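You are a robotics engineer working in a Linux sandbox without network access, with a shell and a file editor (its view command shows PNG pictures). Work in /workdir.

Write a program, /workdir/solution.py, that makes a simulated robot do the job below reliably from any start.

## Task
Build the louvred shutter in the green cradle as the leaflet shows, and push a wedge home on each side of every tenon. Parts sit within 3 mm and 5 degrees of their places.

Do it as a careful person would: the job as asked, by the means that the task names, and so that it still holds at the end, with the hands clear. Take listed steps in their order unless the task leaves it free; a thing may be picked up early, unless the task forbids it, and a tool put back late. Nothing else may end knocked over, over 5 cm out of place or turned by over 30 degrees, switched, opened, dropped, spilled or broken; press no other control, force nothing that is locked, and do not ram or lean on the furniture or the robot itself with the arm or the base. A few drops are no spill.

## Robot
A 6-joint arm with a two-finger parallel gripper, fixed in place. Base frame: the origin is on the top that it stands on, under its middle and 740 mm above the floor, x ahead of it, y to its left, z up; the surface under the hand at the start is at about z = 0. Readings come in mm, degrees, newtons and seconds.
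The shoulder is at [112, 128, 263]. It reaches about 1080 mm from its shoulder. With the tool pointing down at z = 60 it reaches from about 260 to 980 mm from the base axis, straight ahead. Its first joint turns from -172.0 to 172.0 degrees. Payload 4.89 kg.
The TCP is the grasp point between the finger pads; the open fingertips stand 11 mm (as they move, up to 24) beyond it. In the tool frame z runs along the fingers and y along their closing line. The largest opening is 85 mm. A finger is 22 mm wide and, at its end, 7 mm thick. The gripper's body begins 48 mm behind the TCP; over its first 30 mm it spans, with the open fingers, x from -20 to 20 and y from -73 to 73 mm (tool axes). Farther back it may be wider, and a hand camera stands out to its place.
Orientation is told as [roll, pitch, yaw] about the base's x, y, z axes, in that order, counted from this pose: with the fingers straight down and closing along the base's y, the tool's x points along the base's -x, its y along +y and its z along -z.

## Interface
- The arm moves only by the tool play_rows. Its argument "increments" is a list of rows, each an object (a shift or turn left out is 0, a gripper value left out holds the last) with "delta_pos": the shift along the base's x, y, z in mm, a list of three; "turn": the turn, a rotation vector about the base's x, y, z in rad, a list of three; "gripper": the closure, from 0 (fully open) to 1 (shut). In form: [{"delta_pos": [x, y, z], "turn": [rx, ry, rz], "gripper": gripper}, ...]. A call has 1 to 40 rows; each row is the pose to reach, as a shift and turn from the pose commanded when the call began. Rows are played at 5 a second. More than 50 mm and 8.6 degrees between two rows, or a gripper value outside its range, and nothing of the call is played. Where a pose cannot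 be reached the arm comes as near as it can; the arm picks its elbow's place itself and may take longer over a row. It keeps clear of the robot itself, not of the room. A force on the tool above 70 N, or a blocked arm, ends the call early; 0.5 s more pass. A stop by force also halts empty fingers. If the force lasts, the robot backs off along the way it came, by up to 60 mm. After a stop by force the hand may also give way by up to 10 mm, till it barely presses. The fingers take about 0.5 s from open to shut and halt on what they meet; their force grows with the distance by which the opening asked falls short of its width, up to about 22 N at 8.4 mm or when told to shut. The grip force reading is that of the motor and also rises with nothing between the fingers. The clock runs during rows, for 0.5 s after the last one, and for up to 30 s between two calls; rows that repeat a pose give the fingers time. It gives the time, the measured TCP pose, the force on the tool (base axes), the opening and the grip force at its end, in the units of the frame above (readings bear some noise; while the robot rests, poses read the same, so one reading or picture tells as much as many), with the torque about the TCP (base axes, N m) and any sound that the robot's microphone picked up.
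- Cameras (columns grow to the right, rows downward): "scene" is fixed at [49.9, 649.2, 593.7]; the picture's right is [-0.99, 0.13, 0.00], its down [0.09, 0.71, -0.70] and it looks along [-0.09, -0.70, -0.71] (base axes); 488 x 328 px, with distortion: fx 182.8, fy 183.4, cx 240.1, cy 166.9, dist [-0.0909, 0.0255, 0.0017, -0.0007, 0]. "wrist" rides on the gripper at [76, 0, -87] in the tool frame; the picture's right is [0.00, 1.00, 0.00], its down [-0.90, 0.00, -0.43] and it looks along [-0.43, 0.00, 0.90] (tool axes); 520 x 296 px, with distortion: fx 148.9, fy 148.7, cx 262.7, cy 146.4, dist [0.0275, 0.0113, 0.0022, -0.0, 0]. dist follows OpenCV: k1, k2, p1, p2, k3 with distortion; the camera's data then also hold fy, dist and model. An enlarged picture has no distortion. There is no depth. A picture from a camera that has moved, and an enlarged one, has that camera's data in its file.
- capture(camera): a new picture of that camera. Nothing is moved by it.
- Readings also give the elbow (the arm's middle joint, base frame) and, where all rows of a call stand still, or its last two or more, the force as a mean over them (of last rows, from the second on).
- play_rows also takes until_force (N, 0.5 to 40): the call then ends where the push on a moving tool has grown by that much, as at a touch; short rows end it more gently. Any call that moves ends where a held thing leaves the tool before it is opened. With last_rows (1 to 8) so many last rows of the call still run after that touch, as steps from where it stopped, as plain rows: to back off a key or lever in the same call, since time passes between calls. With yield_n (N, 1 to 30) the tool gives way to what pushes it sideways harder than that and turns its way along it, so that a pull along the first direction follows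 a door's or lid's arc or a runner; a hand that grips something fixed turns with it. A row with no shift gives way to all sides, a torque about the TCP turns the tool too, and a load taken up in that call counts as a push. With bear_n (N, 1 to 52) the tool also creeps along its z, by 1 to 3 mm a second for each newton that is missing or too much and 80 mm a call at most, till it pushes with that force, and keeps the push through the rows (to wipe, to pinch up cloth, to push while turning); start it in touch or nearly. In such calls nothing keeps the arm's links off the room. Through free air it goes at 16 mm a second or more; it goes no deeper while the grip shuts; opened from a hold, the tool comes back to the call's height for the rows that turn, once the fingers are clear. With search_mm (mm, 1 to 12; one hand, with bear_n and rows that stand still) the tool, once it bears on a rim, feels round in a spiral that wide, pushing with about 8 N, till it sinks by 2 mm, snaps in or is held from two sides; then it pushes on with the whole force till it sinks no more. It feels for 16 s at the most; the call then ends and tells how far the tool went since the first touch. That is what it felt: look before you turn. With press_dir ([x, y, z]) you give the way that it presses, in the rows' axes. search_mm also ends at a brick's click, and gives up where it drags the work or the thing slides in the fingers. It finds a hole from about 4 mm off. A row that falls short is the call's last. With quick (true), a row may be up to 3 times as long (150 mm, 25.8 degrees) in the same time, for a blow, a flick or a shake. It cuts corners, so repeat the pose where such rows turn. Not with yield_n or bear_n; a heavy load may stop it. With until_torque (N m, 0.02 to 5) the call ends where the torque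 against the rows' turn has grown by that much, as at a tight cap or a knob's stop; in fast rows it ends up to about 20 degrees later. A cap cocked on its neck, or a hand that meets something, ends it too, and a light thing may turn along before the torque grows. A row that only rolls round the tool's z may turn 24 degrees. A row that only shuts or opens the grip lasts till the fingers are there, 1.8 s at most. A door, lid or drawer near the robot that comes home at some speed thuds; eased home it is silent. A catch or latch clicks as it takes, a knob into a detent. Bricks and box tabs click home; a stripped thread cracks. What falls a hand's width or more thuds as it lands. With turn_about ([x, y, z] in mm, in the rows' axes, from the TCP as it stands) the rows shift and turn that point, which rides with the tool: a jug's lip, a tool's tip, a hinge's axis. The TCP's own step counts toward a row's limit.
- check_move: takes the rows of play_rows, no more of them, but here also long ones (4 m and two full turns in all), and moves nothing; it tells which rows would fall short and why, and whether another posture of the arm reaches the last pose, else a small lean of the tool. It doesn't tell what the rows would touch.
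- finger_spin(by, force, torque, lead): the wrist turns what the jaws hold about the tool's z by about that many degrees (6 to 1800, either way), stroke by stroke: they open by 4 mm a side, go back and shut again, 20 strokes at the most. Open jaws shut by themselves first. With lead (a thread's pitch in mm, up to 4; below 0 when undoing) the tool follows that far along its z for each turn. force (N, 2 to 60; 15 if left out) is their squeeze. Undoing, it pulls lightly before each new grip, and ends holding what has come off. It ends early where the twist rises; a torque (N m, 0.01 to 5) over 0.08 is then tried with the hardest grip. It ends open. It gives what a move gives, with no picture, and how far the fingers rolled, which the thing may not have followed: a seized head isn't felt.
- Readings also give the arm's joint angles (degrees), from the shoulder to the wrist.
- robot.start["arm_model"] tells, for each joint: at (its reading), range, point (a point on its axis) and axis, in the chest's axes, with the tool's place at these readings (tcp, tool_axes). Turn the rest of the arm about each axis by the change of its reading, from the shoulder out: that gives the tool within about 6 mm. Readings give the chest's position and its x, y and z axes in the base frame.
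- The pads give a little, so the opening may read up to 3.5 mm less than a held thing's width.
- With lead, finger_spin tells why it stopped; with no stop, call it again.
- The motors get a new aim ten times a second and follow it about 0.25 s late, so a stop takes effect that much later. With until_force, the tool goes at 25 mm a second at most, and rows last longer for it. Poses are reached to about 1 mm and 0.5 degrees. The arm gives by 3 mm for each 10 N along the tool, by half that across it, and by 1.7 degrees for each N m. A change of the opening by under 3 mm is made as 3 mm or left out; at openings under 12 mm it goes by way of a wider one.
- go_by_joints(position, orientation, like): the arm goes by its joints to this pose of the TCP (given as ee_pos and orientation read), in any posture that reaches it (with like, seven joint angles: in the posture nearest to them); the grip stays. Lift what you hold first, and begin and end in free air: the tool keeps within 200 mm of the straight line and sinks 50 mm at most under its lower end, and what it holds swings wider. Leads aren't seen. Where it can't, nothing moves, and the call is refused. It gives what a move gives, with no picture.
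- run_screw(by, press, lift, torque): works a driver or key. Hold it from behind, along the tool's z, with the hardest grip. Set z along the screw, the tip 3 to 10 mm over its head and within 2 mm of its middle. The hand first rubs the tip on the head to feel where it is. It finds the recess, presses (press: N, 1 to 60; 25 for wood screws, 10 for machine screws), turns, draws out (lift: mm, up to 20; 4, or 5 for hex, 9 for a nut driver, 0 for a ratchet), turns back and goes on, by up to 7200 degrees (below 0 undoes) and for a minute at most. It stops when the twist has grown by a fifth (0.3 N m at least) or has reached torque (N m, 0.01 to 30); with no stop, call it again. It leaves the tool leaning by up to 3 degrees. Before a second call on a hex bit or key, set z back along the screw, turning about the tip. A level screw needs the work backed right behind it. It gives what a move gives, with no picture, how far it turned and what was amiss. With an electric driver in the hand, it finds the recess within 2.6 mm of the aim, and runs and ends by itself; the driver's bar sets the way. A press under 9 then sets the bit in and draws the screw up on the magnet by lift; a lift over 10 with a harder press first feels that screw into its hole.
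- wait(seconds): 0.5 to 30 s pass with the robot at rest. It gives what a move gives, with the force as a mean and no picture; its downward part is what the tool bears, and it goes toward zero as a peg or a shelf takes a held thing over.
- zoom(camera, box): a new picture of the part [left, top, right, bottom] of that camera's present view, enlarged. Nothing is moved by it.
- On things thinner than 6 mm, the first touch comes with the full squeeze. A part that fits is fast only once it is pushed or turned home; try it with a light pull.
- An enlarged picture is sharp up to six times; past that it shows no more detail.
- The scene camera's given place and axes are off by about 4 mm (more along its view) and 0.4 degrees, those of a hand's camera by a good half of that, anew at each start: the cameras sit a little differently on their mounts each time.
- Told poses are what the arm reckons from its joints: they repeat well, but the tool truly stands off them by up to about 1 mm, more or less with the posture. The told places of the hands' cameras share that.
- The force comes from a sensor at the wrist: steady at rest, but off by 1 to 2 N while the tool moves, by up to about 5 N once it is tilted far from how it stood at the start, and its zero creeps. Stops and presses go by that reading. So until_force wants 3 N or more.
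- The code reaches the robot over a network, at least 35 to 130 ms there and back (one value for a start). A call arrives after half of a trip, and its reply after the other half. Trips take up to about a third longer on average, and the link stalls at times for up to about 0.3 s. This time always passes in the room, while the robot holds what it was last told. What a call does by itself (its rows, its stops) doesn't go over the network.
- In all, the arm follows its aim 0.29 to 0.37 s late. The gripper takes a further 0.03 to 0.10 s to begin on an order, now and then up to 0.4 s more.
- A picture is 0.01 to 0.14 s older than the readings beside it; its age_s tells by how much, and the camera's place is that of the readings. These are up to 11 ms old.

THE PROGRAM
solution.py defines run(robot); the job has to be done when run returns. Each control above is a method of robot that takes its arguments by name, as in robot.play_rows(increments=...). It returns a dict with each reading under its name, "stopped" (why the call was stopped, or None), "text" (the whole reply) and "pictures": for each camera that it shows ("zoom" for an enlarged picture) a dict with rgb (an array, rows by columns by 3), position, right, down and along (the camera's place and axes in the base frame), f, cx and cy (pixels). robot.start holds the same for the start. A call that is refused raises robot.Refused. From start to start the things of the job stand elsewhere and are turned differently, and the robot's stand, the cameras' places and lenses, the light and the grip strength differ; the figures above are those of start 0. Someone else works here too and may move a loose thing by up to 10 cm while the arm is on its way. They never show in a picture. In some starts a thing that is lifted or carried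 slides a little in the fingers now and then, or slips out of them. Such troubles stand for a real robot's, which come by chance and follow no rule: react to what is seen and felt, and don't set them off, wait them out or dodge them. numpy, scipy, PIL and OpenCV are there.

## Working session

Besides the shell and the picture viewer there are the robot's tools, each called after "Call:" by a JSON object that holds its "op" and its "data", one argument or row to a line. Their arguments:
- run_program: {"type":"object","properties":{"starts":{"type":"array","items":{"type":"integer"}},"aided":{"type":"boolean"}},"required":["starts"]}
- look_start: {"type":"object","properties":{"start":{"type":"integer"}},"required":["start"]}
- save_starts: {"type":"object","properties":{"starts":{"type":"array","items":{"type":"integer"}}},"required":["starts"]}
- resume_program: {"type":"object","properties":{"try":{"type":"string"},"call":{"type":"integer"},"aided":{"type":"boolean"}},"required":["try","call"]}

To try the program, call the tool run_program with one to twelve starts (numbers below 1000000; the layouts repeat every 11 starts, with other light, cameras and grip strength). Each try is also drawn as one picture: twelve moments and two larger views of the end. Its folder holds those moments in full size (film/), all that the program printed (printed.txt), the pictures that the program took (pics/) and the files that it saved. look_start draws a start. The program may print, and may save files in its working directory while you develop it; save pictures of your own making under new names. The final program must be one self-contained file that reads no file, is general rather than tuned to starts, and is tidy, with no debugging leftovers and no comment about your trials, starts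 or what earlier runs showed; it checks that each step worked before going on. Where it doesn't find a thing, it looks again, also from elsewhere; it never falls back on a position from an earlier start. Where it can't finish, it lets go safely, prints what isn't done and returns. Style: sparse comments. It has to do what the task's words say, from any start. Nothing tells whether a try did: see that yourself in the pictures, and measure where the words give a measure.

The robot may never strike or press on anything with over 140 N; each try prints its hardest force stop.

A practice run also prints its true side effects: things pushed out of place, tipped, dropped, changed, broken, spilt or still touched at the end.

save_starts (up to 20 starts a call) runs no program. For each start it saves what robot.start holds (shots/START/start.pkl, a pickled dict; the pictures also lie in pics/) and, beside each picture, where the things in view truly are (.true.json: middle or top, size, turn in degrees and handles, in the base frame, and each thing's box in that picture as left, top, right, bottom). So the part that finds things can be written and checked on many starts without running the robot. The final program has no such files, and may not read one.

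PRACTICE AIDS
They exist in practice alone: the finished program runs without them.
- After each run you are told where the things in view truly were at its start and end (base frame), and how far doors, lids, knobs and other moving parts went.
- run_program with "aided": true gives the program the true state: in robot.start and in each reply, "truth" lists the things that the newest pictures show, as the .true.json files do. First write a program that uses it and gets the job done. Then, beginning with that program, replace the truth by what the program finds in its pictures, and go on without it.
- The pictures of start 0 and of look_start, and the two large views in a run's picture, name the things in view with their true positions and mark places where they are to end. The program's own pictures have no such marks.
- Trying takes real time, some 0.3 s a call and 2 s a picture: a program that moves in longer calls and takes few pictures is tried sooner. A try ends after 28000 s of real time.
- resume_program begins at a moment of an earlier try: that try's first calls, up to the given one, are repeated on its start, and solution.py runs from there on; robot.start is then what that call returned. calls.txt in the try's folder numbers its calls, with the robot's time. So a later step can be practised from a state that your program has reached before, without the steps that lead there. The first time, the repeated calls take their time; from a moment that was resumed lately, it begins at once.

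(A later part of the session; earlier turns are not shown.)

```bash
cd /workdir; ls dev runs; wc -l dev/*.py; cat dev/mk.sh; cat dev/a_geom.py dev/b_arm.py
```

```text
dev:
a_geom.py
b_arm.py
ba.py
base0.py
c_kit.py
c_parts.py
cal014.pkl
cal014b.pkl
ck.py
d_find.py
d_fit.py
dbg.py
e1.py
e10.py
e11.py
e2.py
e3.py
e4.py
e5.py
e6.py
e7.py
e8.py
e9.py
e_plan.py
f_hand.py
fake.py
g_job.py
lib.py
mk.sh
off.py
replay.py
rp.py
sv.py
t1.py
t10.py
t11.py
t12.py
t13.py
t14.py
t15.py
t16.py
t17.py
t18.py
t19.py
t2.py
t20.py
t21.py
t22.py
t23.py
t24.py
t3.py
t4.py
t5.py
t6.py
t7.py
t8.py
t9.py
truths.py
w_world.py
y_dev.py
z_log.py

runs:
002_start1
003_start7
004_start3
009_start7
010_start7
011_start10
012_start0
012_start1
012_start10
012_start2
012_start3
012_start4
012_start5
012_start6
012_start7
012_start8
012_start9
013_start0
013_start7
014_start3
014_start7
015_start10
016_start10
017_start3
018_start10
019_start10
020_start10
021_start10
022_start10
023_start11
023_start12
023_start13
023_start14
023_start15
023_start16
023_start17
023_start18
023_start19
023_start20
023_start21
   244 dev/a_geom.py
   126 dev/b_arm.py
    45 dev/ba.py
    47 dev/base0.py
    62 dev/c_kit.py
    96 dev/c_parts.py
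    15 dev/ck.py
    42 dev/d_find.py
   161 dev/d_fit.py
    33 dev/dbg.py
    18 dev/e1.py
    22 dev/e10.py
    12 dev/e11.py
    33 dev/e2.py
    21 dev/e3.py
    29 dev/e4.py
    11 dev/e5.py
    24 dev/e6.py
    96 dev/e7.py
    29 dev/e8.py
    37 dev/e9.py
   172 dev/e_plan.py
   219 dev/f_hand.py
    21 dev/fake.py
    95 dev/g_job.py
    44 dev/lib.py
    21 dev/off.py
    34 dev/replay.py
    15 dev/rp.py
     9 dev/sv.py
    14 dev/t1.py
    24 dev/t10.py
    43 dev/t11.py
    24 dev/t12.py
     4 dev/t13.py
    15 dev/t14.py
    38 dev/t15.py
    11 dev/t16.py
    11 dev/t17.py
    20 dev/t18.py
    10 dev/t19.py
     9 dev/t2.py
    12 dev/t20.py
     3 dev/t21.py
    11 dev/t22.py
     8 dev/t23.py
    15 dev/t24.py
    31 dev/t3.py
    29 dev/t4.py
    25 dev/t5.py
    22 dev/t6.py
    38 dev/t7.py
    12 dev/t8.py
    12 dev/t9.py
    16 dev/truths.py
     1 dev/w_world.py
    18 dev/y_dev.py
    25 dev/z_log.py
  2334 total
#!/bin/bash
# mk.sh extra...  -> solution.py with logger
cd /workdir/dev; cat a_geom.py b_arm.py c_kit.py c_parts.py d_fit.py d_find.py e_plan.py f_hand.py g_job.py y_dev.py "$@" z_log.py > ../solution.py; python3 -m py_compile ../solution.py && echo built
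"""Builds the louvred shutter: lower stile, slats, rails, upper stile, wedges."""
import itertools

import cv2
import numpy as np
from scipy import ndimage
from scipy.spatial.transform import Rotation

# ---------------------------------------------------------------- geometry

X, Y, Z = np.eye(3)
DOWN = np.diag([-1.0, 1.0, -1.0])
CORNERS = np.array(list(itertools.product((-1.0, 1.0), repeat=3)))


def vec(*values):
    return np.array(values, float)


def norm(v):
    return float(np.linalg.norm(v))


def unit(v):
    return np.asarray(v, float) / max(norm(v), 1e-12)


def cross(a, b):
    return vec(a[1] * b[2] - a[2] * b[1], a[2] * b[0] - a[0] * b[2], a[0] * b[1] - a[1] * b[0])


def exp_rot(w):
    return cv2.Rodrigues(np.array(w, float))[0]


def log_rot(R):
    return Rotation.from_matrix(R).as_rotvec()


def rot(axis, degrees):
    return exp_rot(unit(axis) * np.radians(degrees))


def angle(a, b):
    return float(np.degrees(np.arccos(np.clip(unit(a) @ unit(b), -1, 1))))


def heading(v):
    return float(np.degrees(np.arctan2(v[1], v[0])))


def pose(p=(0, 0, 0), R=None):
    T = np.eye(4)
    T[:3, 3] = p
    if R is not None:
        T[:3, :3] = R
    return T


def level(x, y, z, yaw=0.0):
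    return pose((x, y, z), rot(Z, yaw))


def inv(T):
    return pose(-T[:3, :3].T @ T[:3, 3], T[:3, :3].T)


def apply(T, points):
    return np.asarray(points, float) @ T[:3, :3].T + T[:3, 3]


def shifted(T, d):
    return pose(T[:3, 3] + d, T[:3, :3])


def turned(T, R, about):
    return pose(about + R @ (T[:3, 3] - about), R @ T[:3, :3])


def apart(A, B):
    """Distance (mm) and angle (degrees) between two poses."""
    cosine = (np.trace(A[:3, :3].T @ B[:3, :3]) - 1) / 2
    return norm(A[:3, 3] - B[:3, 3]), float(np.degrees(np.arccos(np.clip(cosine, -1, 1))))


def between(A, B, step=45.0, turn=8.0):
    """Evenly spaced poses after A, up to B."""
    d, w = B[:3, 3] - A[:3, 3], log_rot(B[:3, :3] @ A[:3, :3].T)
    n = max(1, int(np.ceil(max(norm(d) / step, np.degrees(norm(w)) / turn))))
    return [pose(A[:3, 3] + d * k / n, exp_rot(w * k / n) @ A[:3, :3]) for k in range(1, n + 1)]


class Boxes:
    """A set of oriented boxes: centres, axes (as columns) and half sizes."""

    def __init__(self, centres=(), axes=(), halves=()):
        self.c = np.array(centres, float).reshape(-1, 3)
        self.a = np.array(axes, float).reshape(-1, 3, 3)
        self.h = np.array(halves, float).reshape(-1, 3)

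    @staticmethod
    def spans(*spans):
        s = np.array(spans, float).reshape(-1, 3, 2)
        return Boxes(s.mean(2), [np.eye(3)] * len(s), np.abs(s[..., 1] - s[..., 0]) / 2)

    @staticmethod
    def join(sets):
        sets = list(sets) + [Boxes()]
        return Boxes(*(np.concatenate([getattr(s, k) for s in sets]) for k in "cah"))

    def __add__(self, other):
        return Boxes.join([self, other])

    def at(self, T):
        return Boxes(apply(T, self.c), T[:3, :3] @ self.a, self.h)

    def __getitem__(self, which):
        return Boxes(self.c[which], self.a[which], self.h[which])

    def grown(self, by):
        return Boxes(self.c, self.a, self.h + by)

    def corners(self):
        return self.c[:, None] + np.einsum("nij,nkj->nki", self.a, CORNERS * self.h[:, None])

    def gap(self, other, far=40.0):
        """A lower bound on the distance between the sets (separating axes), at most far."""
        if not len(self.c) or not len(other.c):
            return far
        reach = [np.einsum("nij,nj->ni", np.abs(s.a), s.h) for s in (self, other)]
        d = other.c[None] - self.c[:, None]
        i, j = np.nonzero((np.abs(d) - reach[0][:, None] - reach[1][None]).max(2) < far)
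        if not len(i):
            return far
        a, b = self.a[i].transpose(0, 2, 1), other.a[j].transpose(0, 2, 1)
        mixed = np.cross(a[:, :, None], b[:, None]).reshape(-1, 9, 3)
        length = np.linalg.norm(mixed, axis=2, keepdims=True)
        mixed = np.where(length > 1e-3, mixed / np.maximum(length, 1e-3), a[:, :1])
        axes = np.concatenate([a, b, mixed], 1)
        room = (np.abs(axes @ d[i, j][..., None]) - np.abs(axes @ self.a[i]) @ self.h[i][..., None]
                - np.abs(axes @ other.a[j]) @ other.h[j][..., None])
        return min(far, float(room.max(1).min()))

    def hide(self, eye, points, slack=0.6):
        """Which of the points lie behind a box, seen from the eye."""
        if not len(self.c) or not len(points):
            return np.zeros(len(points), bool)
        rays = points - eye
        length = np.linalg.norm(rays, axis=1)
        d = (rays / length[:, None]) @ self.a
        d = np.where(np.abs(d) < 1e-9, 1e-9, d)
        o = np.einsum("nij,ni->nj", self.a, eye - self.c)[:, None]
        one, two = (-self.h[:, None] - o) / d, (self.h[:, None] - o) / d
        near, far = np.minimum(one, two).max(2), np.maximum(one, two).min(2)
        return ((near < far) & (near > 0) & (near < length - slack)).any(0)


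# ---------------------------------------------------------------- the robot's shape

SHOULDER = vec(60, 0, 263)
UPPER_ARM, FOREARM, SIDE, WRIST, HAND = 425.0, 392.0, 134.0, 100.0, 242.1
JOINT_LOW = vec(-165, -90, 9, -62, 14, -172)
JOINT_HIGH = vec(165, 108, 157, 268, 166, 172)
FULL_OPENING = 85.0
LENS = pose((75.75, 0, -87), np.array([[0, 1, 0], [-0.90261, 0, -0.43046], [-0.43046, 0, 0.90261]]).T)
STAND = Boxes.spans((-145, 145, -215, 145, 78, 102), (-125, 125, -125, 125, 0, 78))
TRUNK = Boxes.spans((0, 120, -60, 60, 100, 330), (-140, -90, -215, -165, 100, 1200))
# How far the upper arm may lean back, by the first joint's angle, before the elbow meets the mast.
MAST_FIRST = (5, 20, 30, 40, 55, 70, 80, 90, 100, 110, 130, 165)
MAST_LEAN = (-90, -26, -20, -16.5, -15, -13, -10, -7, -3, 0, 4, 8)


def joints_for(T):
    """Joint angles (degrees) for a tool pose, elbow up; None where it is out of range."""
    t = T[:3, 2]
    w = T[:3, 3] - HAND * t - SHOULDER
    rho = np.hypot(w[0], w[1])
    if rho <= SIDE + 1:
        return None
    q1 = np.arctan2(w[1], w[0]) - np.arcsin(SIDE / rho)
    out, left = vec(np.cos(q1), np.sin(q1), 0), vec(-np.sin(q1), np.cos(q1), 0)
    a = unit(cross(t, left))
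    w = w - WRIST * a
    r, z = w @ out, w[2]
    bend = (r * r + z * z - UPPER_ARM ** 2 - FOREARM ** 2) / (2 * UPPER_ARM * FOREARM)
    if abs(bend) > 1:
        return None
    q3 = np.arccos(bend)
    q2 = np.arctan2(r, z) - np.arctan2(FOREARM * np.sin(q3), UPPER_ARM + FOREARM * bend)
    q4 = (q2 + q3 - np.arctan2(-a[2], a @ out) + 1.33) % (2 * np.pi) - 1.33
    q6 = np.arctan2(-cross(t, a) @ T[:3, 0], -a @ T[:3, 0])
    q = np.degrees([q1, q2, q3, q4, np.arccos(np.clip(t @ left, -1, 1)), q6])
    return q if (q >= JOINT_LOW).all() and (q <= JOINT_HIGH).all() else None


def arm_frames(q):
    """The tool's pose and the arm's links (as boxes) at these joint angles."""
    q1, q2, q3, q4, q5, q6 = np.radians(q)
    out, left = vec(np.cos(q1), np.sin(q1), 0), vec(-np.sin(q1), np.cos(q1), 0)
    upper, fore = (out * np.sin(b) + Z * np.cos(b) for b in (q2, q2 + q3))
    a = out * np.cos(q2 + q3 - q4) - Z * np.sin(q2 + q3 - q4)
    t = cross(left, a) * np.sin(q5) + left * np.cos(q5)
    x = -a * np.cos(q6) - cross(t, a) * np.sin(q6)
    elbow = SHOULDER + UPPER_ARM * upper
    wrist = elbow + FOREARM * fore
    neck = wrist + SIDE * left + WRIST * a
    links = [(SHOULDER + 138 * left + upper * 212, upper, left, (275, 58, 58)),
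             (elbow + 7 * left + fore * 196, fore, left, (240, 48, 48)),
             (wrist + 40 * left, left, a, (92, 42, 42)),
             (neck - 55 * a, a, left, (100, 42, 42)),
             (neck + 25 * t, t, a, (80, 42, 42))]
    boxes = Boxes([k[0] for k in links], [np.array([k[1], k[2], cross(k[1], k[2])]).T for k in links],
                  [k[3] for k in links])
    return pose(neck + HAND * t, np.array([x, cross(t, x), t]).T), boxes


def tip_reach(width):
    """How far the fingertips stand beyond the TCP."""
    return np.sqrt(57.5 ** 2 - (width / 2 - 5.7) ** 2) - 33.0


def finger_boxes(width):
    tip, h = tip_reach(width), width / 2
    steps = [(11, 7.5, 0, 38), (8, 15.5, 6, 14), (8, 19, 14, 24), (11, 25, 24, 38), (20, 31, 38, 58)]
    return Boxes.spans(*[(-x, x, s * h, s * (h + y), tip - a, tip - b) for s in (-1, 1) for x, y, a, b in steps])


def palm_boxes(width):
    wide = 62 + 11 * width / FULL_OPENING
    return Boxes.spans((-20, 20, -wide, wide, -95, tip_reach(width) - 58), (-39, 39, -44, 44, -145, -72),
                       (35, 104, -24, 24, -132, -78), (-62, -35, -20, 20, -128, -72))


def hand_boxes(width):
    return finger_boxes(width) + palm_boxes(width)


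def self_clear(q, links, hand):
    """Whether the arm and hand keep off the robot itself."""
    if q[1] < np.interp(q[0], MAST_FIRST, MAST_LEAN):
        return False
    return ((hand + links[2:]).gap(links[:1] + TRUNK, 25) >= 22 and hand.gap(links[1:2], 25) >= 15
            and hand.gap(STAND, 25) >= 8)


# ---------------------------------------------------------------- pictures and motion


class Trouble(Exception):
    """A step did not work; it may be tried again."""


def tool_turn(yaw, pitch=0.0, roll=0.0):
    return rot(Z, yaw) @ rot(Y, pitch) @ rot(X, roll) @ DOWN


class Picture:
    """An undistorted picture. Its camera rides on the mount, so it gains from later calibration."""

    def __init__(self, data, arm=None):
        self.f, self.centre = data["f"], vec(data["cx"], data["cy"])
        self.rgb = np.ascontiguousarray(data["rgb"])
        self.size = vec(self.rgb.shape[1], self.rgb.shape[0])
        if "dist" in data:
            seen = np.array([[self.f, 0, data["cx"]], [0, data["fy"], data["cy"]], [0, 0, 1]])
            ideal = np.array([[self.f, 0, data["cx"]], [0, self.f, data["cy"]], [0, 0, 1]])
            self.rgb = cv2.undistort(self.rgb, seen, np.array(data["dist"], float), None, ideal)
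        u, _, v = np.linalg.svd(np.array([data["right"], data["down"], data["along"]]).T)
        self.told = pose(data["position"], u @ v)
        self.arm = arm
        self.tool = self.told @ inv(LENS) if arm else None
        self.hand = hand_boxes(arm.width).at(self.tool) if arm else Boxes()
        self.body = arm_frames(arm.q)[1][:2] + STAND + TRUNK if arm else Boxes()
        self.cache = {}

    @property
    def camera(self):
        return self.told @ self.arm.mount if self.arm else self.told

    @property
    def eye(self):
        return self.camera[:3, 3]

    def project(self, points):
        """Pixels and depths of points."""
        local = apply(inv(self.camera), points)
        depth = np.maximum(local[..., 2], 1.0)
        return self.centre + self.f * local[..., :2] / depth[..., None], local[..., 2]

    def rays(self, pixels):
        flat = (np.asarray(pixels, float) - self.centre) / self.f
        return np.concatenate([flat, np.ones_like(flat[..., :1])], -1) @ self.camera[:3, :3].T

    def on_plane(self, pixels, z):
        rays = self.rays(pixels)
        return self.eye + rays * ((z - self.eye[2]) / np.minimum(rays[..., 2:], -1e-3))

    def holds(self, points, border=2):
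        pixels, depth = self.project(points)
        return (depth > 20) & (pixels >= border).all(-1) & (pixels <= self.size - 1 - border).all(-1)


class Arm:
    """The robot's controls in terms of poses, with the last readings."""

    def __init__(self, robot):
        self.robot = robot
        self.mount, self.bias = np.eye(4), np.eye(4)
        self.lens = robot.start["pictures"]["wrist"]
        self.read(robot.start)
        # Poses are counted as the wrist camera's place tells them.
        tool = Picture(self.lens, self).tool
        self.bias = pose(tool[:3, 3] - self.T[:3, 3], tool[:3, :3] @ self.T[:3, :3].T)
        self.read(robot.start)
        self.aim, self.opening = self.T.copy(), FULL_OPENING

    def read(self, reply):
        roll, pitch, yaw = reply["orientation"]
        self.T = pose(self.bias[:3, 3] + reply["ee_pos"], self.bias[:3, :3] @ tool_turn(yaw, pitch, roll))
        self.q = np.array(reply["joint angles"], float)[[0, 1, 3, 4, 5, 6]]
        self.force = np.array(reply["contact_force"], float)
        self.torque = np.array(reply["ft_torque"], float)
        self.width = max(0.0, float(reply["gripper_width"]))
        self.squeeze = float(reply["grip_force"])
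        self.stopped = reply["stopped"]
        self.short = "out of reach" in reply["text"]

    def rows(self, path):
        closure = float(np.clip(1 - self.opening / FULL_OPENING, 0, 1))
        return [{"delta_pos": (T[:3, 3] - self.aim[:3, 3]).tolist(),
                 "turn": log_rot(T[:3, :3] @ self.aim[:3, :3].T).tolist(), "gripper": closure} for T in path]

    def play(self, path, opening=None, **options):
        """Plays poses as rows; False if the move ended early."""
        if opening is not None:
            self.opening = opening
        dense = []
        for T in path:
            dense += between(dense[-1] if dense else self.aim, T, 49.0, 8.5)
        while dense:
            count = min(len(dense), 40)
            count = next((k for k in range(1, count) if apart(self.aim, dense[k])[1] > 170), count)
            chunk, dense = dense[:count], dense[count:]
            self.read(self.robot.play_rows(increments=self.rows(chunk), **options))
            if self.stopped or self.short:
                self.aim = self.T.copy()
                return False
            self.aim = chunk[-1]
        return True

    def wait(self, seconds=0.5):
        self.read(self.robot.wait(seconds=seconds))

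    def whole_picture(self):
        return Picture(self.robot.capture(camera="wrist")["pictures"]["wrist"], self)

    def picture(self, points, border=1.1):
        """An enlarged wrist picture that holds the points."""
        lens = self.lens
        height, width = lens["rgb"].shape[:2]
        local = apply(inv(self.T @ LENS @ self.mount), np.reshape(points, (-1, 3)))
        flat = np.clip(local[:, :2] / np.maximum(local[:, 2:], 20), -2, 2)
        r2 = (flat ** 2).sum(1, keepdims=True)
        pixels = vec(lens["cx"], lens["cy"]) + lens["f"] * flat * (1 + lens["dist"][0] * r2 + lens["dist"][1] * r2 ** 2)
        size = vec(width, height)
        half = size / 2 * np.clip((border * np.ptp(pixels, axis=0) / size).max(), 1 / 6, 0.9)
        middle = np.clip((pixels.min(0) + pixels.max(0)) / 2, half, size - half)
        box = [int(round(v)) for v in (*(middle - half), *(middle + half))]
        return Picture(self.robot.zoom(camera="wrist", box=box)["pictures"]["zoom"], self)
```

```bash
cd /workdir; cat dev/c_kit.py dev/c_parts.py dev/d_fit.py dev/d_find.py
```

```text
# ---------------------------------------------------------------- the kit


class Shape:
    """A thing's bulk (boxes), the edges by which it is recognised, and the ways to hold it."""

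    def __init__(self, *spans):
        self.solid = Boxes.spans(*spans)
        self.edges = np.zeros((0, 5, 3))
        self.turns, self.grasps = [np.eye(4)], []
        self.foot = vec(0, 0, self.solid.corners()[..., 2].min(initial=0))

    def add(self, T, a, b, one, two, dark=(0, 0, 0)):
        """An edge from a to b between two faces (their normals); dark points into a hole."""
        edge = np.vstack([apply(T, [a, b]), np.array([one, two, dark], float) @ T[:3, :3].T])
        self.edges = np.concatenate([self.edges, edge[None]])

    def loft(self, *rings, T=np.eye(4)):
        """A body through rectangles (z, half x, half y), from the lowest up."""
        loops = [ring(hx, hy, z) for z, hx, hy in rings]
        faces = [[-Z] * 4]
        for low, high in zip(loops, loops[1:]):
            faces.append([unit(cross(low[k] - low[k - 1], high[k] - low[k])) for k in range(4)])
            if low[0, 2] != high[0, 2]:
                for k in range(4):
                    self.add(T, low[k - 1], high[k - 1], faces[-1][k - 1], faces[-1][k])
        faces.append([Z] * 4)
        for loop, below, above in zip(loops, faces, faces[1:]):
            for k in range(4):
                self.add(T, loop[k - 1], loop[k], below[k], above[k])
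        return self

    def holes(self, places, hx, hy, dark=True):
        for T in places:
            loop = ring(hx, hy, 0)
            for k in range(4):
                self.add(T, loop[k - 1], loop[k], Z, Z, -unit(loop[k - 1] + loop[k]) * dark)
        return self

    def include(self, other, T):
        self.solid += other.solid.at(T)
        edges = other.edges @ T[:3, :3].T
        edges[:, :2] += T[:3, 3]
        self.edges = np.concatenate([self.edges, edges])
        return self

    def plate(self, outline, z):
        """The upper edges of an upright body with this outline (anticlockwise)."""
        loop = [vec(x, y, z) for x, y in outline]
        for k in range(len(loop)):
            self.add(np.eye(4), loop[k - 1], loop[k], Z, unit(cross(loop[k] - loop[k - 1], Z)))
        return self


def ring(hx, hy, z):
    return np.array([(hx, hy, z), (-hx, hy, z), (-hx, -hy, z), (hx, -hy, z)], float)


def outline(x0, x1, y0, y1):
    return [(x1, y1), (x0, y1), (x0, y0), (x1, y0)]


def block(hx, hy, hz):
    return Shape((-hx, hx, -hy, hy, -hz, hz)).loft((-hz, hx, hy), (hz, hx, hy))


def cradle_shape():
    sides = list(itertools.product((-1, 1), repeat=2))
    shape = Shape((-173, 173, -75, 75, 0, PLATE), *[(s * 106, s * 171.5, t * 18, t * 33.3, PLATE, 31.3) for s, t in sides],
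                  *[(s * 161.5, s * 171.5, -33, 33, PLATE, 31.3) for s in (-1, 1)])
    shape.plate(outline(-173, 173, -75, 75), PLATE)
    for s, (c, z) in itertools.product((-1, 1), ((0, 29.6), (1.8, 32))):
        half = [(172.5 - c, 34 - c), (105.3 + c, 34 - c), (105.3 + c, 17.6 + c), (160.8 + c, 17.6 + c)]
        shape.plate([(s * x, s * y) for x, y in half + [(x, -y) for x, y in half[::-1]]], z)
    return shape


def board_shape(racks, holes, hx, hy):
    shape = Shape((-125, 125, -165, 165, 0, BOARD), *[(x0, x1, -y, y, BOARD, RACK) for x0, x1, y in racks])
    for x0, x1, y in racks:
        shape.plate(outline(x0, x1, -y, y), RACK)
    return shape.plate(outline(-125, 125, -165, 165), BOARD).holes([level(x, y, RACK) for x, y in holes], hx, hy)


def leaflet_shape():
    shape = Shape(*[(-211, 211, 25 * k - 2, 195, 0, 44.5 * (k + 1)) for k in range(6)])
    slope = pose((0, 0, 2), rot(X, 60.3))
    return shape.holes([slope @ pose((0, 151.5, 0))], 210.5, 151.5, dark=False)


PLATE, BOARD, RACK = 14.0, 8.0, 22.0
MORTISES = (-138.0, 0.0, 138.0)
SLOTS = (-105.0, -81.0, -57.0, -33.0, 33.0, 57.0, 81.0, 105.0)
SLAT_PLACES = [(x, y) for x in (-70.0, -2.0) for y in (-120.0, -40.0, 40.0, 120.0)]
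RAIL_PLACES = [(80.0, y) for y in (-110.0, 0.0, 110.0)]
WEDGE_PLACES = [(71.0, y) for y in range(-125, 126, 50)]

CRADLE, LEAFLET = cradle_shape(), leaflet_shape()
SLAT_BOARD = board_shape([(-97, 25, 144.5), (53, 89, 144)], WEDGE_PLACES, 6.2, 3.5)
STILE_BOARD = board_shape([(52, 108, 140)], RAIL_PLACES, 10.2, 6.2)
LOWER = block(160, 17, 15).holes([level(x, 0, 15) for x in MORTISES], 10.15, 6.25)
LOWER.holes([level(x, 0, 15, 45) for x in SLOTS], 16.15, 3.7)
UPPER = block(160, 17, 15).holes([level(x, 0, 15) for x in MORTISES], 17.65, 6.3)
SLAT = Shape((-16, 16, -3.5, 3.5, -55.5, 55.5))
SLAT.loft((-55.5, 15, 2.5), (-54.5, 16, 3.5), (54.5, 16, 3.5), (55.5, 15, 2.5))
RAIL = Shape((-18, 18, -17, 17, -53.5, 36.5), (-10, 10, -6, 6, -66.5, 66.5))
RAIL.loft((-66.5, 9, 5), (-65.5, 10, 6), (-53.5, 10, 6)).loft((-53.5, 18, 17), (36.5, 18, 17))
RAIL.loft((36.5, 10, 6), (64.7, 10, 6), (66.3, 8.5, 4.5))
WEDGE = Shape((-4, 4, -6, 6, 6, 17), (-3, 3, -6, 6, -6, 6), (-2.3, 2.3, -6, 6, -17, -6))
WEDGE.loft((-17, 2.2, 5.8), (17, 4.65, 5.8))
SLAT.turns = [np.eye(4), pose(R=rot(Y, 180))]


class Grasp:
    """A way to hold a part: the tool's pose in its frame, with the fingers leaning about their closing line.

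    A skewed grasp comes in askew and lets the pads turn the part square."""

    def __init__(self, closing, width, tip, lean, cost, skew=0.0, length=Z):
        along = rot(closing, lean) @ -Z
        self.width, self.lean, self.cost = width, lean, cost + abs(lean) / 2 + 3 * abs(skew)
        self.tool = pose(tip - tip_reach(width) * along, np.array([cross(closing, along), closing, along]).T)
        self.pads = pose(tip - 8 * along, np.array([cross(closing, Z), closing, Z]).T)
        self.pick = turned(self.tool, rot(length, skew), self.pads[:3, 3])


def pinches(closing, width, points, bite, leans, cost=0.0, skews=(0,), length=Z):
    """Grasps whose fingertips reach by the bite past one of the points."""
    return [Grasp(s * closing, width, point + bite * rot(s * closing, lean) @ -Z, lean, cost + 3 * k, skew, length)
            for k, point in enumerate(points) for lean in leans for s in (1, -1) for skew in skews]


def nips(closing, width, z, reach):
    """Grasps for a thin part that lies flat: the pads' low corners reach that far past its axis."""
    grasps = []
    for s, lean in itertools.product((1, -1), both(38, 45, 52, 70, 90)):
        R = rot(s * closing, lean)
        down = unit(R @ -Z * (1, 1, 0))
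        grasps.append(Grasp(s * closing, width, z * Z + reach * down - 11 * R @ down, lean, 8))
    return grasps


def both(*values):
    return [s * v for v in values for s in (1, -1)]


LEANS = [0] + both(12, 25, 38, 45, 52)
SKEWS = [0] + both(6, 12, 17)
LOWER.grasps = UPPER.grasps = pinches(Y, 34, [(x, 0, 3) for x in (0, 14, -14)], 11, LEANS[:5], 0, SKEWS, X)
SLAT.grasps = pinches(X, 32, [(0, y, 44) for y in (0, 4, -4, 7, -7)], 9, LEANS[:7]) + nips(X, 32, 46, 2.2)
RAIL.grasps = []
for _closing, _width in ((Y, 34), (X, 36)):
    RAIL.grasps += pinches(_closing, _width, [(0, 0, 24)], 10, LEANS, _width - 34)
    RAIL.grasps += pinches(_closing, _width, [(0, 0, -6)], 8, both(65, 78, 90, 102, 115), 0, SKEWS)
WEDGE.grasps = (pinches(Y, 11.6, [(0, 0, 11)], 4, LEANS[:5]) + nips(Y, 11.6, 12, 3.0)
                + pinches(X, 8.6, [(0, 0, 11)], 4, LEANS[:3], 25))


# ---------------------------------------------------------------- fitting shapes to pictures


def freedom(frame, shifts, turns):
    """Twists about the frame's origin, one for each free axis, as large as they are in doubt."""
    twists = [np.r_[s * frame[:3, k], 0, 0, 0] for k, s in enumerate(shifts) if s]
    for k, s in enumerate(turns):
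        if s:
            w = np.radians(s) * frame[:3, k]
            twists.append(np.r_[cross(frame[:3, 3], w), w])
    return np.array(twists).reshape(-1, 6)


def resting(T, shift, turn, rise=0.0, tip=0.0):
    return freedom(pose(T[:3, 3]), (shift, shift, rise), (tip, tip, turn))


def twisted(T, twist):
    v, w = twist[:3], twist[3:]
    return pose(T[:3, 3] + v + cross(w, T[:3, 3]), exp_rot(w) @ T[:3, :3])


def edge_points(shape, T, picture, others):
    """Visible points along the shape's edges, with their edge's direction and number."""
    edges = shape.edges
    a, b = apply(T, edges[:, 0]), apply(T, edges[:, 1])
    sight = picture.eye - (a + b) / 2
    distance = np.linalg.norm(sight, axis=1)
    facing = np.einsum("nij,nj->ni", edges[:, 2:4] @ T[:3, :3].T, sight / distance[:, None])
    pixels = np.linalg.norm(picture.project(a)[0] - picture.project(b)[0], axis=1)
    counts = np.where((facing.max(1) > 0.04) & (pixels > 5), np.clip(pixels / 7, 1, 40), 0).astype(int)
    which = np.repeat(np.arange(len(edges)), counts)
    share = np.concatenate([(np.arange(n) + 0.8) / (n + 0.6) for n in counts])
    points = a[which] + (b - a)[which] * share[:, None]
    seen = picture.holds(points, 4)
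    seen[seen] = ~(shape.solid.grown(-0.4).at(T) + others + picture.hand.grown(1.5)).hide(picture.eye, points[seen])
    which = which[seen]
    along = (b - a)[which] / np.linalg.norm(b - a, axis=1)[which, None]
    return points[seen], along, edges[which, 4] @ T[:3, :3].T, which


class Sighting:
    """The contrast steps that a picture shows across a shape's predicted edges."""

    def __init__(self, shape, T, picture, others, twists, spread):
        points, along, dark, which = edge_points(shape, T, picture, others)
        self.count = len(points)
        if not self.count:
            return
        camera = picture.camera
        pixels, depth = picture.project(points)
        tangent = picture.project(points + 0.1 * along)[0] - pixels
        tangent /= np.maximum(np.linalg.norm(tangent, axis=1, keepdims=True), 1e-9)
        self.normal = normal = np.c_[-tangent[:, 1], tangent[:, 0]]
        local = np.c_[normal * picture.f, -((pixels - picture.centre) * normal).sum(1)] / depth[:, None]
        slope = local @ camera[:3, :3].T
        self.by_twist = np.c_[slope, np.cross(points, slope)] @ twists.T
        self.by_mount = -np.c_[local, np.cross(apply(inv(camera), points), local)]
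        self.scale = picture.f / depth
        self.weight = np.minimum(1.0, 5.0 / np.bincount(which)[which])
        self.points, self.pixels, self.which = points, pixels, which

        reach = int(np.clip(spread * np.linalg.norm(self.by_twist, axis=1).max() + 5, 6, 70))
        steps = np.arange(-reach, reach + 0.1, 0.5)
        if "smooth" not in picture.cache:
            picture.cache["smooth"] = cv2.GaussianBlur(picture.rgb.astype(np.float32), (0, 0), 0.6)
        profile = 0
        for side in (-1.5, 0, 1.5):
            at = ((pixels + side * tangent)[:, None] + normal[:, None] * steps[:, None]).astype(np.float32)
            profile = profile + cv2.remap(picture.cache["smooth"], at[..., 0], at[..., 1], cv2.INTER_CUBIC,
                                          borderMode=cv2.BORDER_REPLICATE) / 3
        change = 2 * ndimage.gaussian_filter1d(profile, 1.4, axis=1, order=1, mode="nearest")
        size = np.linalg.norm(change, axis=2)
        darker = -np.sign(change.sum(2))
        strength = size / (size + 4 + 0.04 * profile.mean(2))
        strength[darker * np.sign((slope * dark).sum(1))[:, None] < 0] = 0
        left, middle, right = size[:, :-2], size[:, 1:-1], size[:, 2:]
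        strength = np.where((middle > left) & (middle >= right), strength[:, 1:-1], 0) ** 2
        offset = steps[1:-1] + 0.25 * (left - right) / np.minimum(left - 2 * middle + right, -1e-6)
        best = np.argsort(-strength, axis=1)[:, :3 + reach // 8]
        self.offset, self.strength, self.darker = (np.take_along_axis(v, best, 1).astype(np.float32)
                                                   for v in (offset, strength, darker[:, 1:-1]))

    def match(self, predicted, width):
        miss = (self.offset - predicted[..., None].astype(np.float32)) / np.float32(width)
        return self.strength * np.exp(-0.5 * miss * miss)


class Fit:
    """A shape's pose from its edges in pictures: T, and support (the share of edges found)."""

    MOUNT_DOUBT = np.r_[2.5, 2.5, 2.5, np.radians([0.25] * 3)]

    def __init__(self, shape, T, pictures, twists, others=Boxes(), search=True, calibrate=False):
        self.T, self.support, self.count = T, 0.0, 0
        moved, mount = np.zeros(len(twists)), np.zeros(6)
        for stage in range(0 if search else 1, 4):
            seen = [Sighting(shape, self.T, p, others, twists, (2.5, 0.7, 0.0, 0.0)[stage]) for p in pictures]
            self.seen = seen = [s for s in seen if s.count]
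            self.count = sum(s.count for s in seen)
            if self.count < 6:
                self.support = 0.0
                return
            if stage == 0:
                moved = self.search(seen, len(twists))
            else:
                step, change = self.settle(seen, moved, mount if calibrate else None, stage)
                moved = moved + step
                if calibrate:
                    mount += change
                    change = change * self.MOUNT_DOUBT
                    pictures[0].arm.mount = pictures[0].arm.mount @ pose(change[:3], exp_rot(change[3:]))
            self.T = twisted(T, moved @ twists)
        self.moved = norm(moved)

    @staticmethod
    def search(seen, count):
        """The step within the doubt that brings most edges onto contrast."""
        random = np.random.default_rng(0)
        doubt = max(np.sqrt((s.by_twist ** 2).sum(1).mean()) for s in seen)
        trials, size = np.vstack([np.zeros(count), 1.2 * random.normal(size=(900, count))]), 0.3
        for _ in range(5):
            width = max(1.2, 0.8 * size * doubt)
            score = sum(s.match(trials @ s.by_twist.T, width).max(2) @ np.sqrt(s.weight) for s in seen)
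            trials = trials[np.argsort(-score * (1 - 0.012 * (trials ** 2).sum(1)))[:12]]
            best = trials[0]
            trials = np.vstack([trials, np.repeat(trials, 25, 0) + size * random.normal(size=(300, count))])
            size *= 0.55
        return best

    def settle(self, seen, moved, mount, stage):
        """Least squares on the nearest steps. Each picture may be a little bloated and shifted."""
        count = len(moved)
        first = count + (0 if mount is None else 6)
        known = np.zeros(first + 3 * len(seen))
        known[:first] = moved if mount is None else np.r_[moved, mount]
        x = np.zeros_like(known)
        for width in ((3.0, 2.2, 1.6), (1.8, 1.3, 1.0), (1.3, 1.0, 0.9, 0.9))[stage - 1]:
            lhs, rhs, found, total = np.eye(len(x)), -known, 0.0, 0.0
            for k, s in enumerate(seen):
                J = np.zeros((s.count, len(x)))
                J[:, :count] = s.by_twist
                if mount is not None:
                    J[:, count:first] = s.by_mount * self.MOUNT_DOUBT
                if len(seen) > 1:
                    J[:, first + 3 * k:first + 3 * k + 2] = 0.25 * s.normal * s.scale[:, None]
                match = s.match(J @ x, width + 0.3)
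                pick = np.arange(s.count), match.argmax(1)
                J[:, first + 3 * k + 2] = 0.4 * s.darker[pick]
                s.miss = s.offset[pick] - J @ x
                match = s.strength[pick] * np.exp(-0.5 * (s.miss / width) ** 2)
                s.trust = match / (match + 0.12)
                w = s.weight * s.trust * np.sqrt(s.strength[pick]) / 0.5 ** 2
                lhs, rhs = lhs + J.T @ (J * w[:, None]), rhs + J.T @ (w * s.offset[pick])
                found, total = found + np.sqrt(s.weight) @ s.trust, total + np.sqrt(s.weight).sum()
            x = np.linalg.solve(lhs, rhs)
        self.support = found / total
        self.doubt = np.sqrt(np.diag(np.linalg.inv(lhs))[:count])
        return x[:count], x[count:first]


# ---------------------------------------------------------------- finding things by colour

CELL = 5.0


def tints(picture):
    """Logarithms of the red, green and blue."""
    if "tints" not in picture.cache:
        picture.cache["tints"] = np.log(cv2.GaussianBlur(picture.rgb, (0, 0), 0.7) + np.float32(8)).transpose(2, 0, 1)
    return picture.cache["tints"]


def sample(picture, field, points):
    """The field's values where the points show, and zero where they don't."""
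    at = picture.project(points)[0].astype(np.float32)
    return cv2.remap(np.float32(field), at[..., 0], at[..., 1], cv2.INTER_LINEAR) * picture.holds(points)


def find_cradle(pictures):
    """The green plate's rough pose (its y away from the robot), or None."""
    x, y = np.meshgrid(np.arange(-700, 1100, CELL), np.arange(-1000, 1000, CELL))
    grid, evidence = np.dstack([x, y, np.full_like(x, 10)]), 0
    for picture in pictures:
        r, g, b = tints(picture)
        green = (g > r) & (2 * g - r - b > 0.27) & (r > b)
        evidence = evidence + sample(picture, 1.1 * green - 1.0 * (b - r > 0.04) - 0.1, grid)
    evidence = np.float32(np.clip(evidence, -1, 1.3))
    kx, ky = np.meshgrid(*[np.arange(-45, 46) * CELL] * 2)
    best, found = 0.35, None
    for yaw in range(0, 180, 3):
        u, v = np.abs(np.dstack([kx, ky]) @ rot(Z, yaw)[:2, :2]).transpose(2, 0, 1)
        inside = (u < 175) & (v < 75)
        around = (u < 195) & (v < 100) & ~inside
        score = (cv2.filter2D(evidence, -1, np.float32(inside))
                 - 0.5 * cv2.filter2D(np.maximum(evidence, -0.3), -1, np.float32(around))) / inside.sum()
        if score.max() > best:
            k = np.unravel_index(score.argmax(), score.shape)
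            away = (rot(Z, yaw) @ Y) @ grid[k] > 0
            best, found = score.max(), level(x[k], y[k], 0, yaw if away else yaw + 180)
    return found
```

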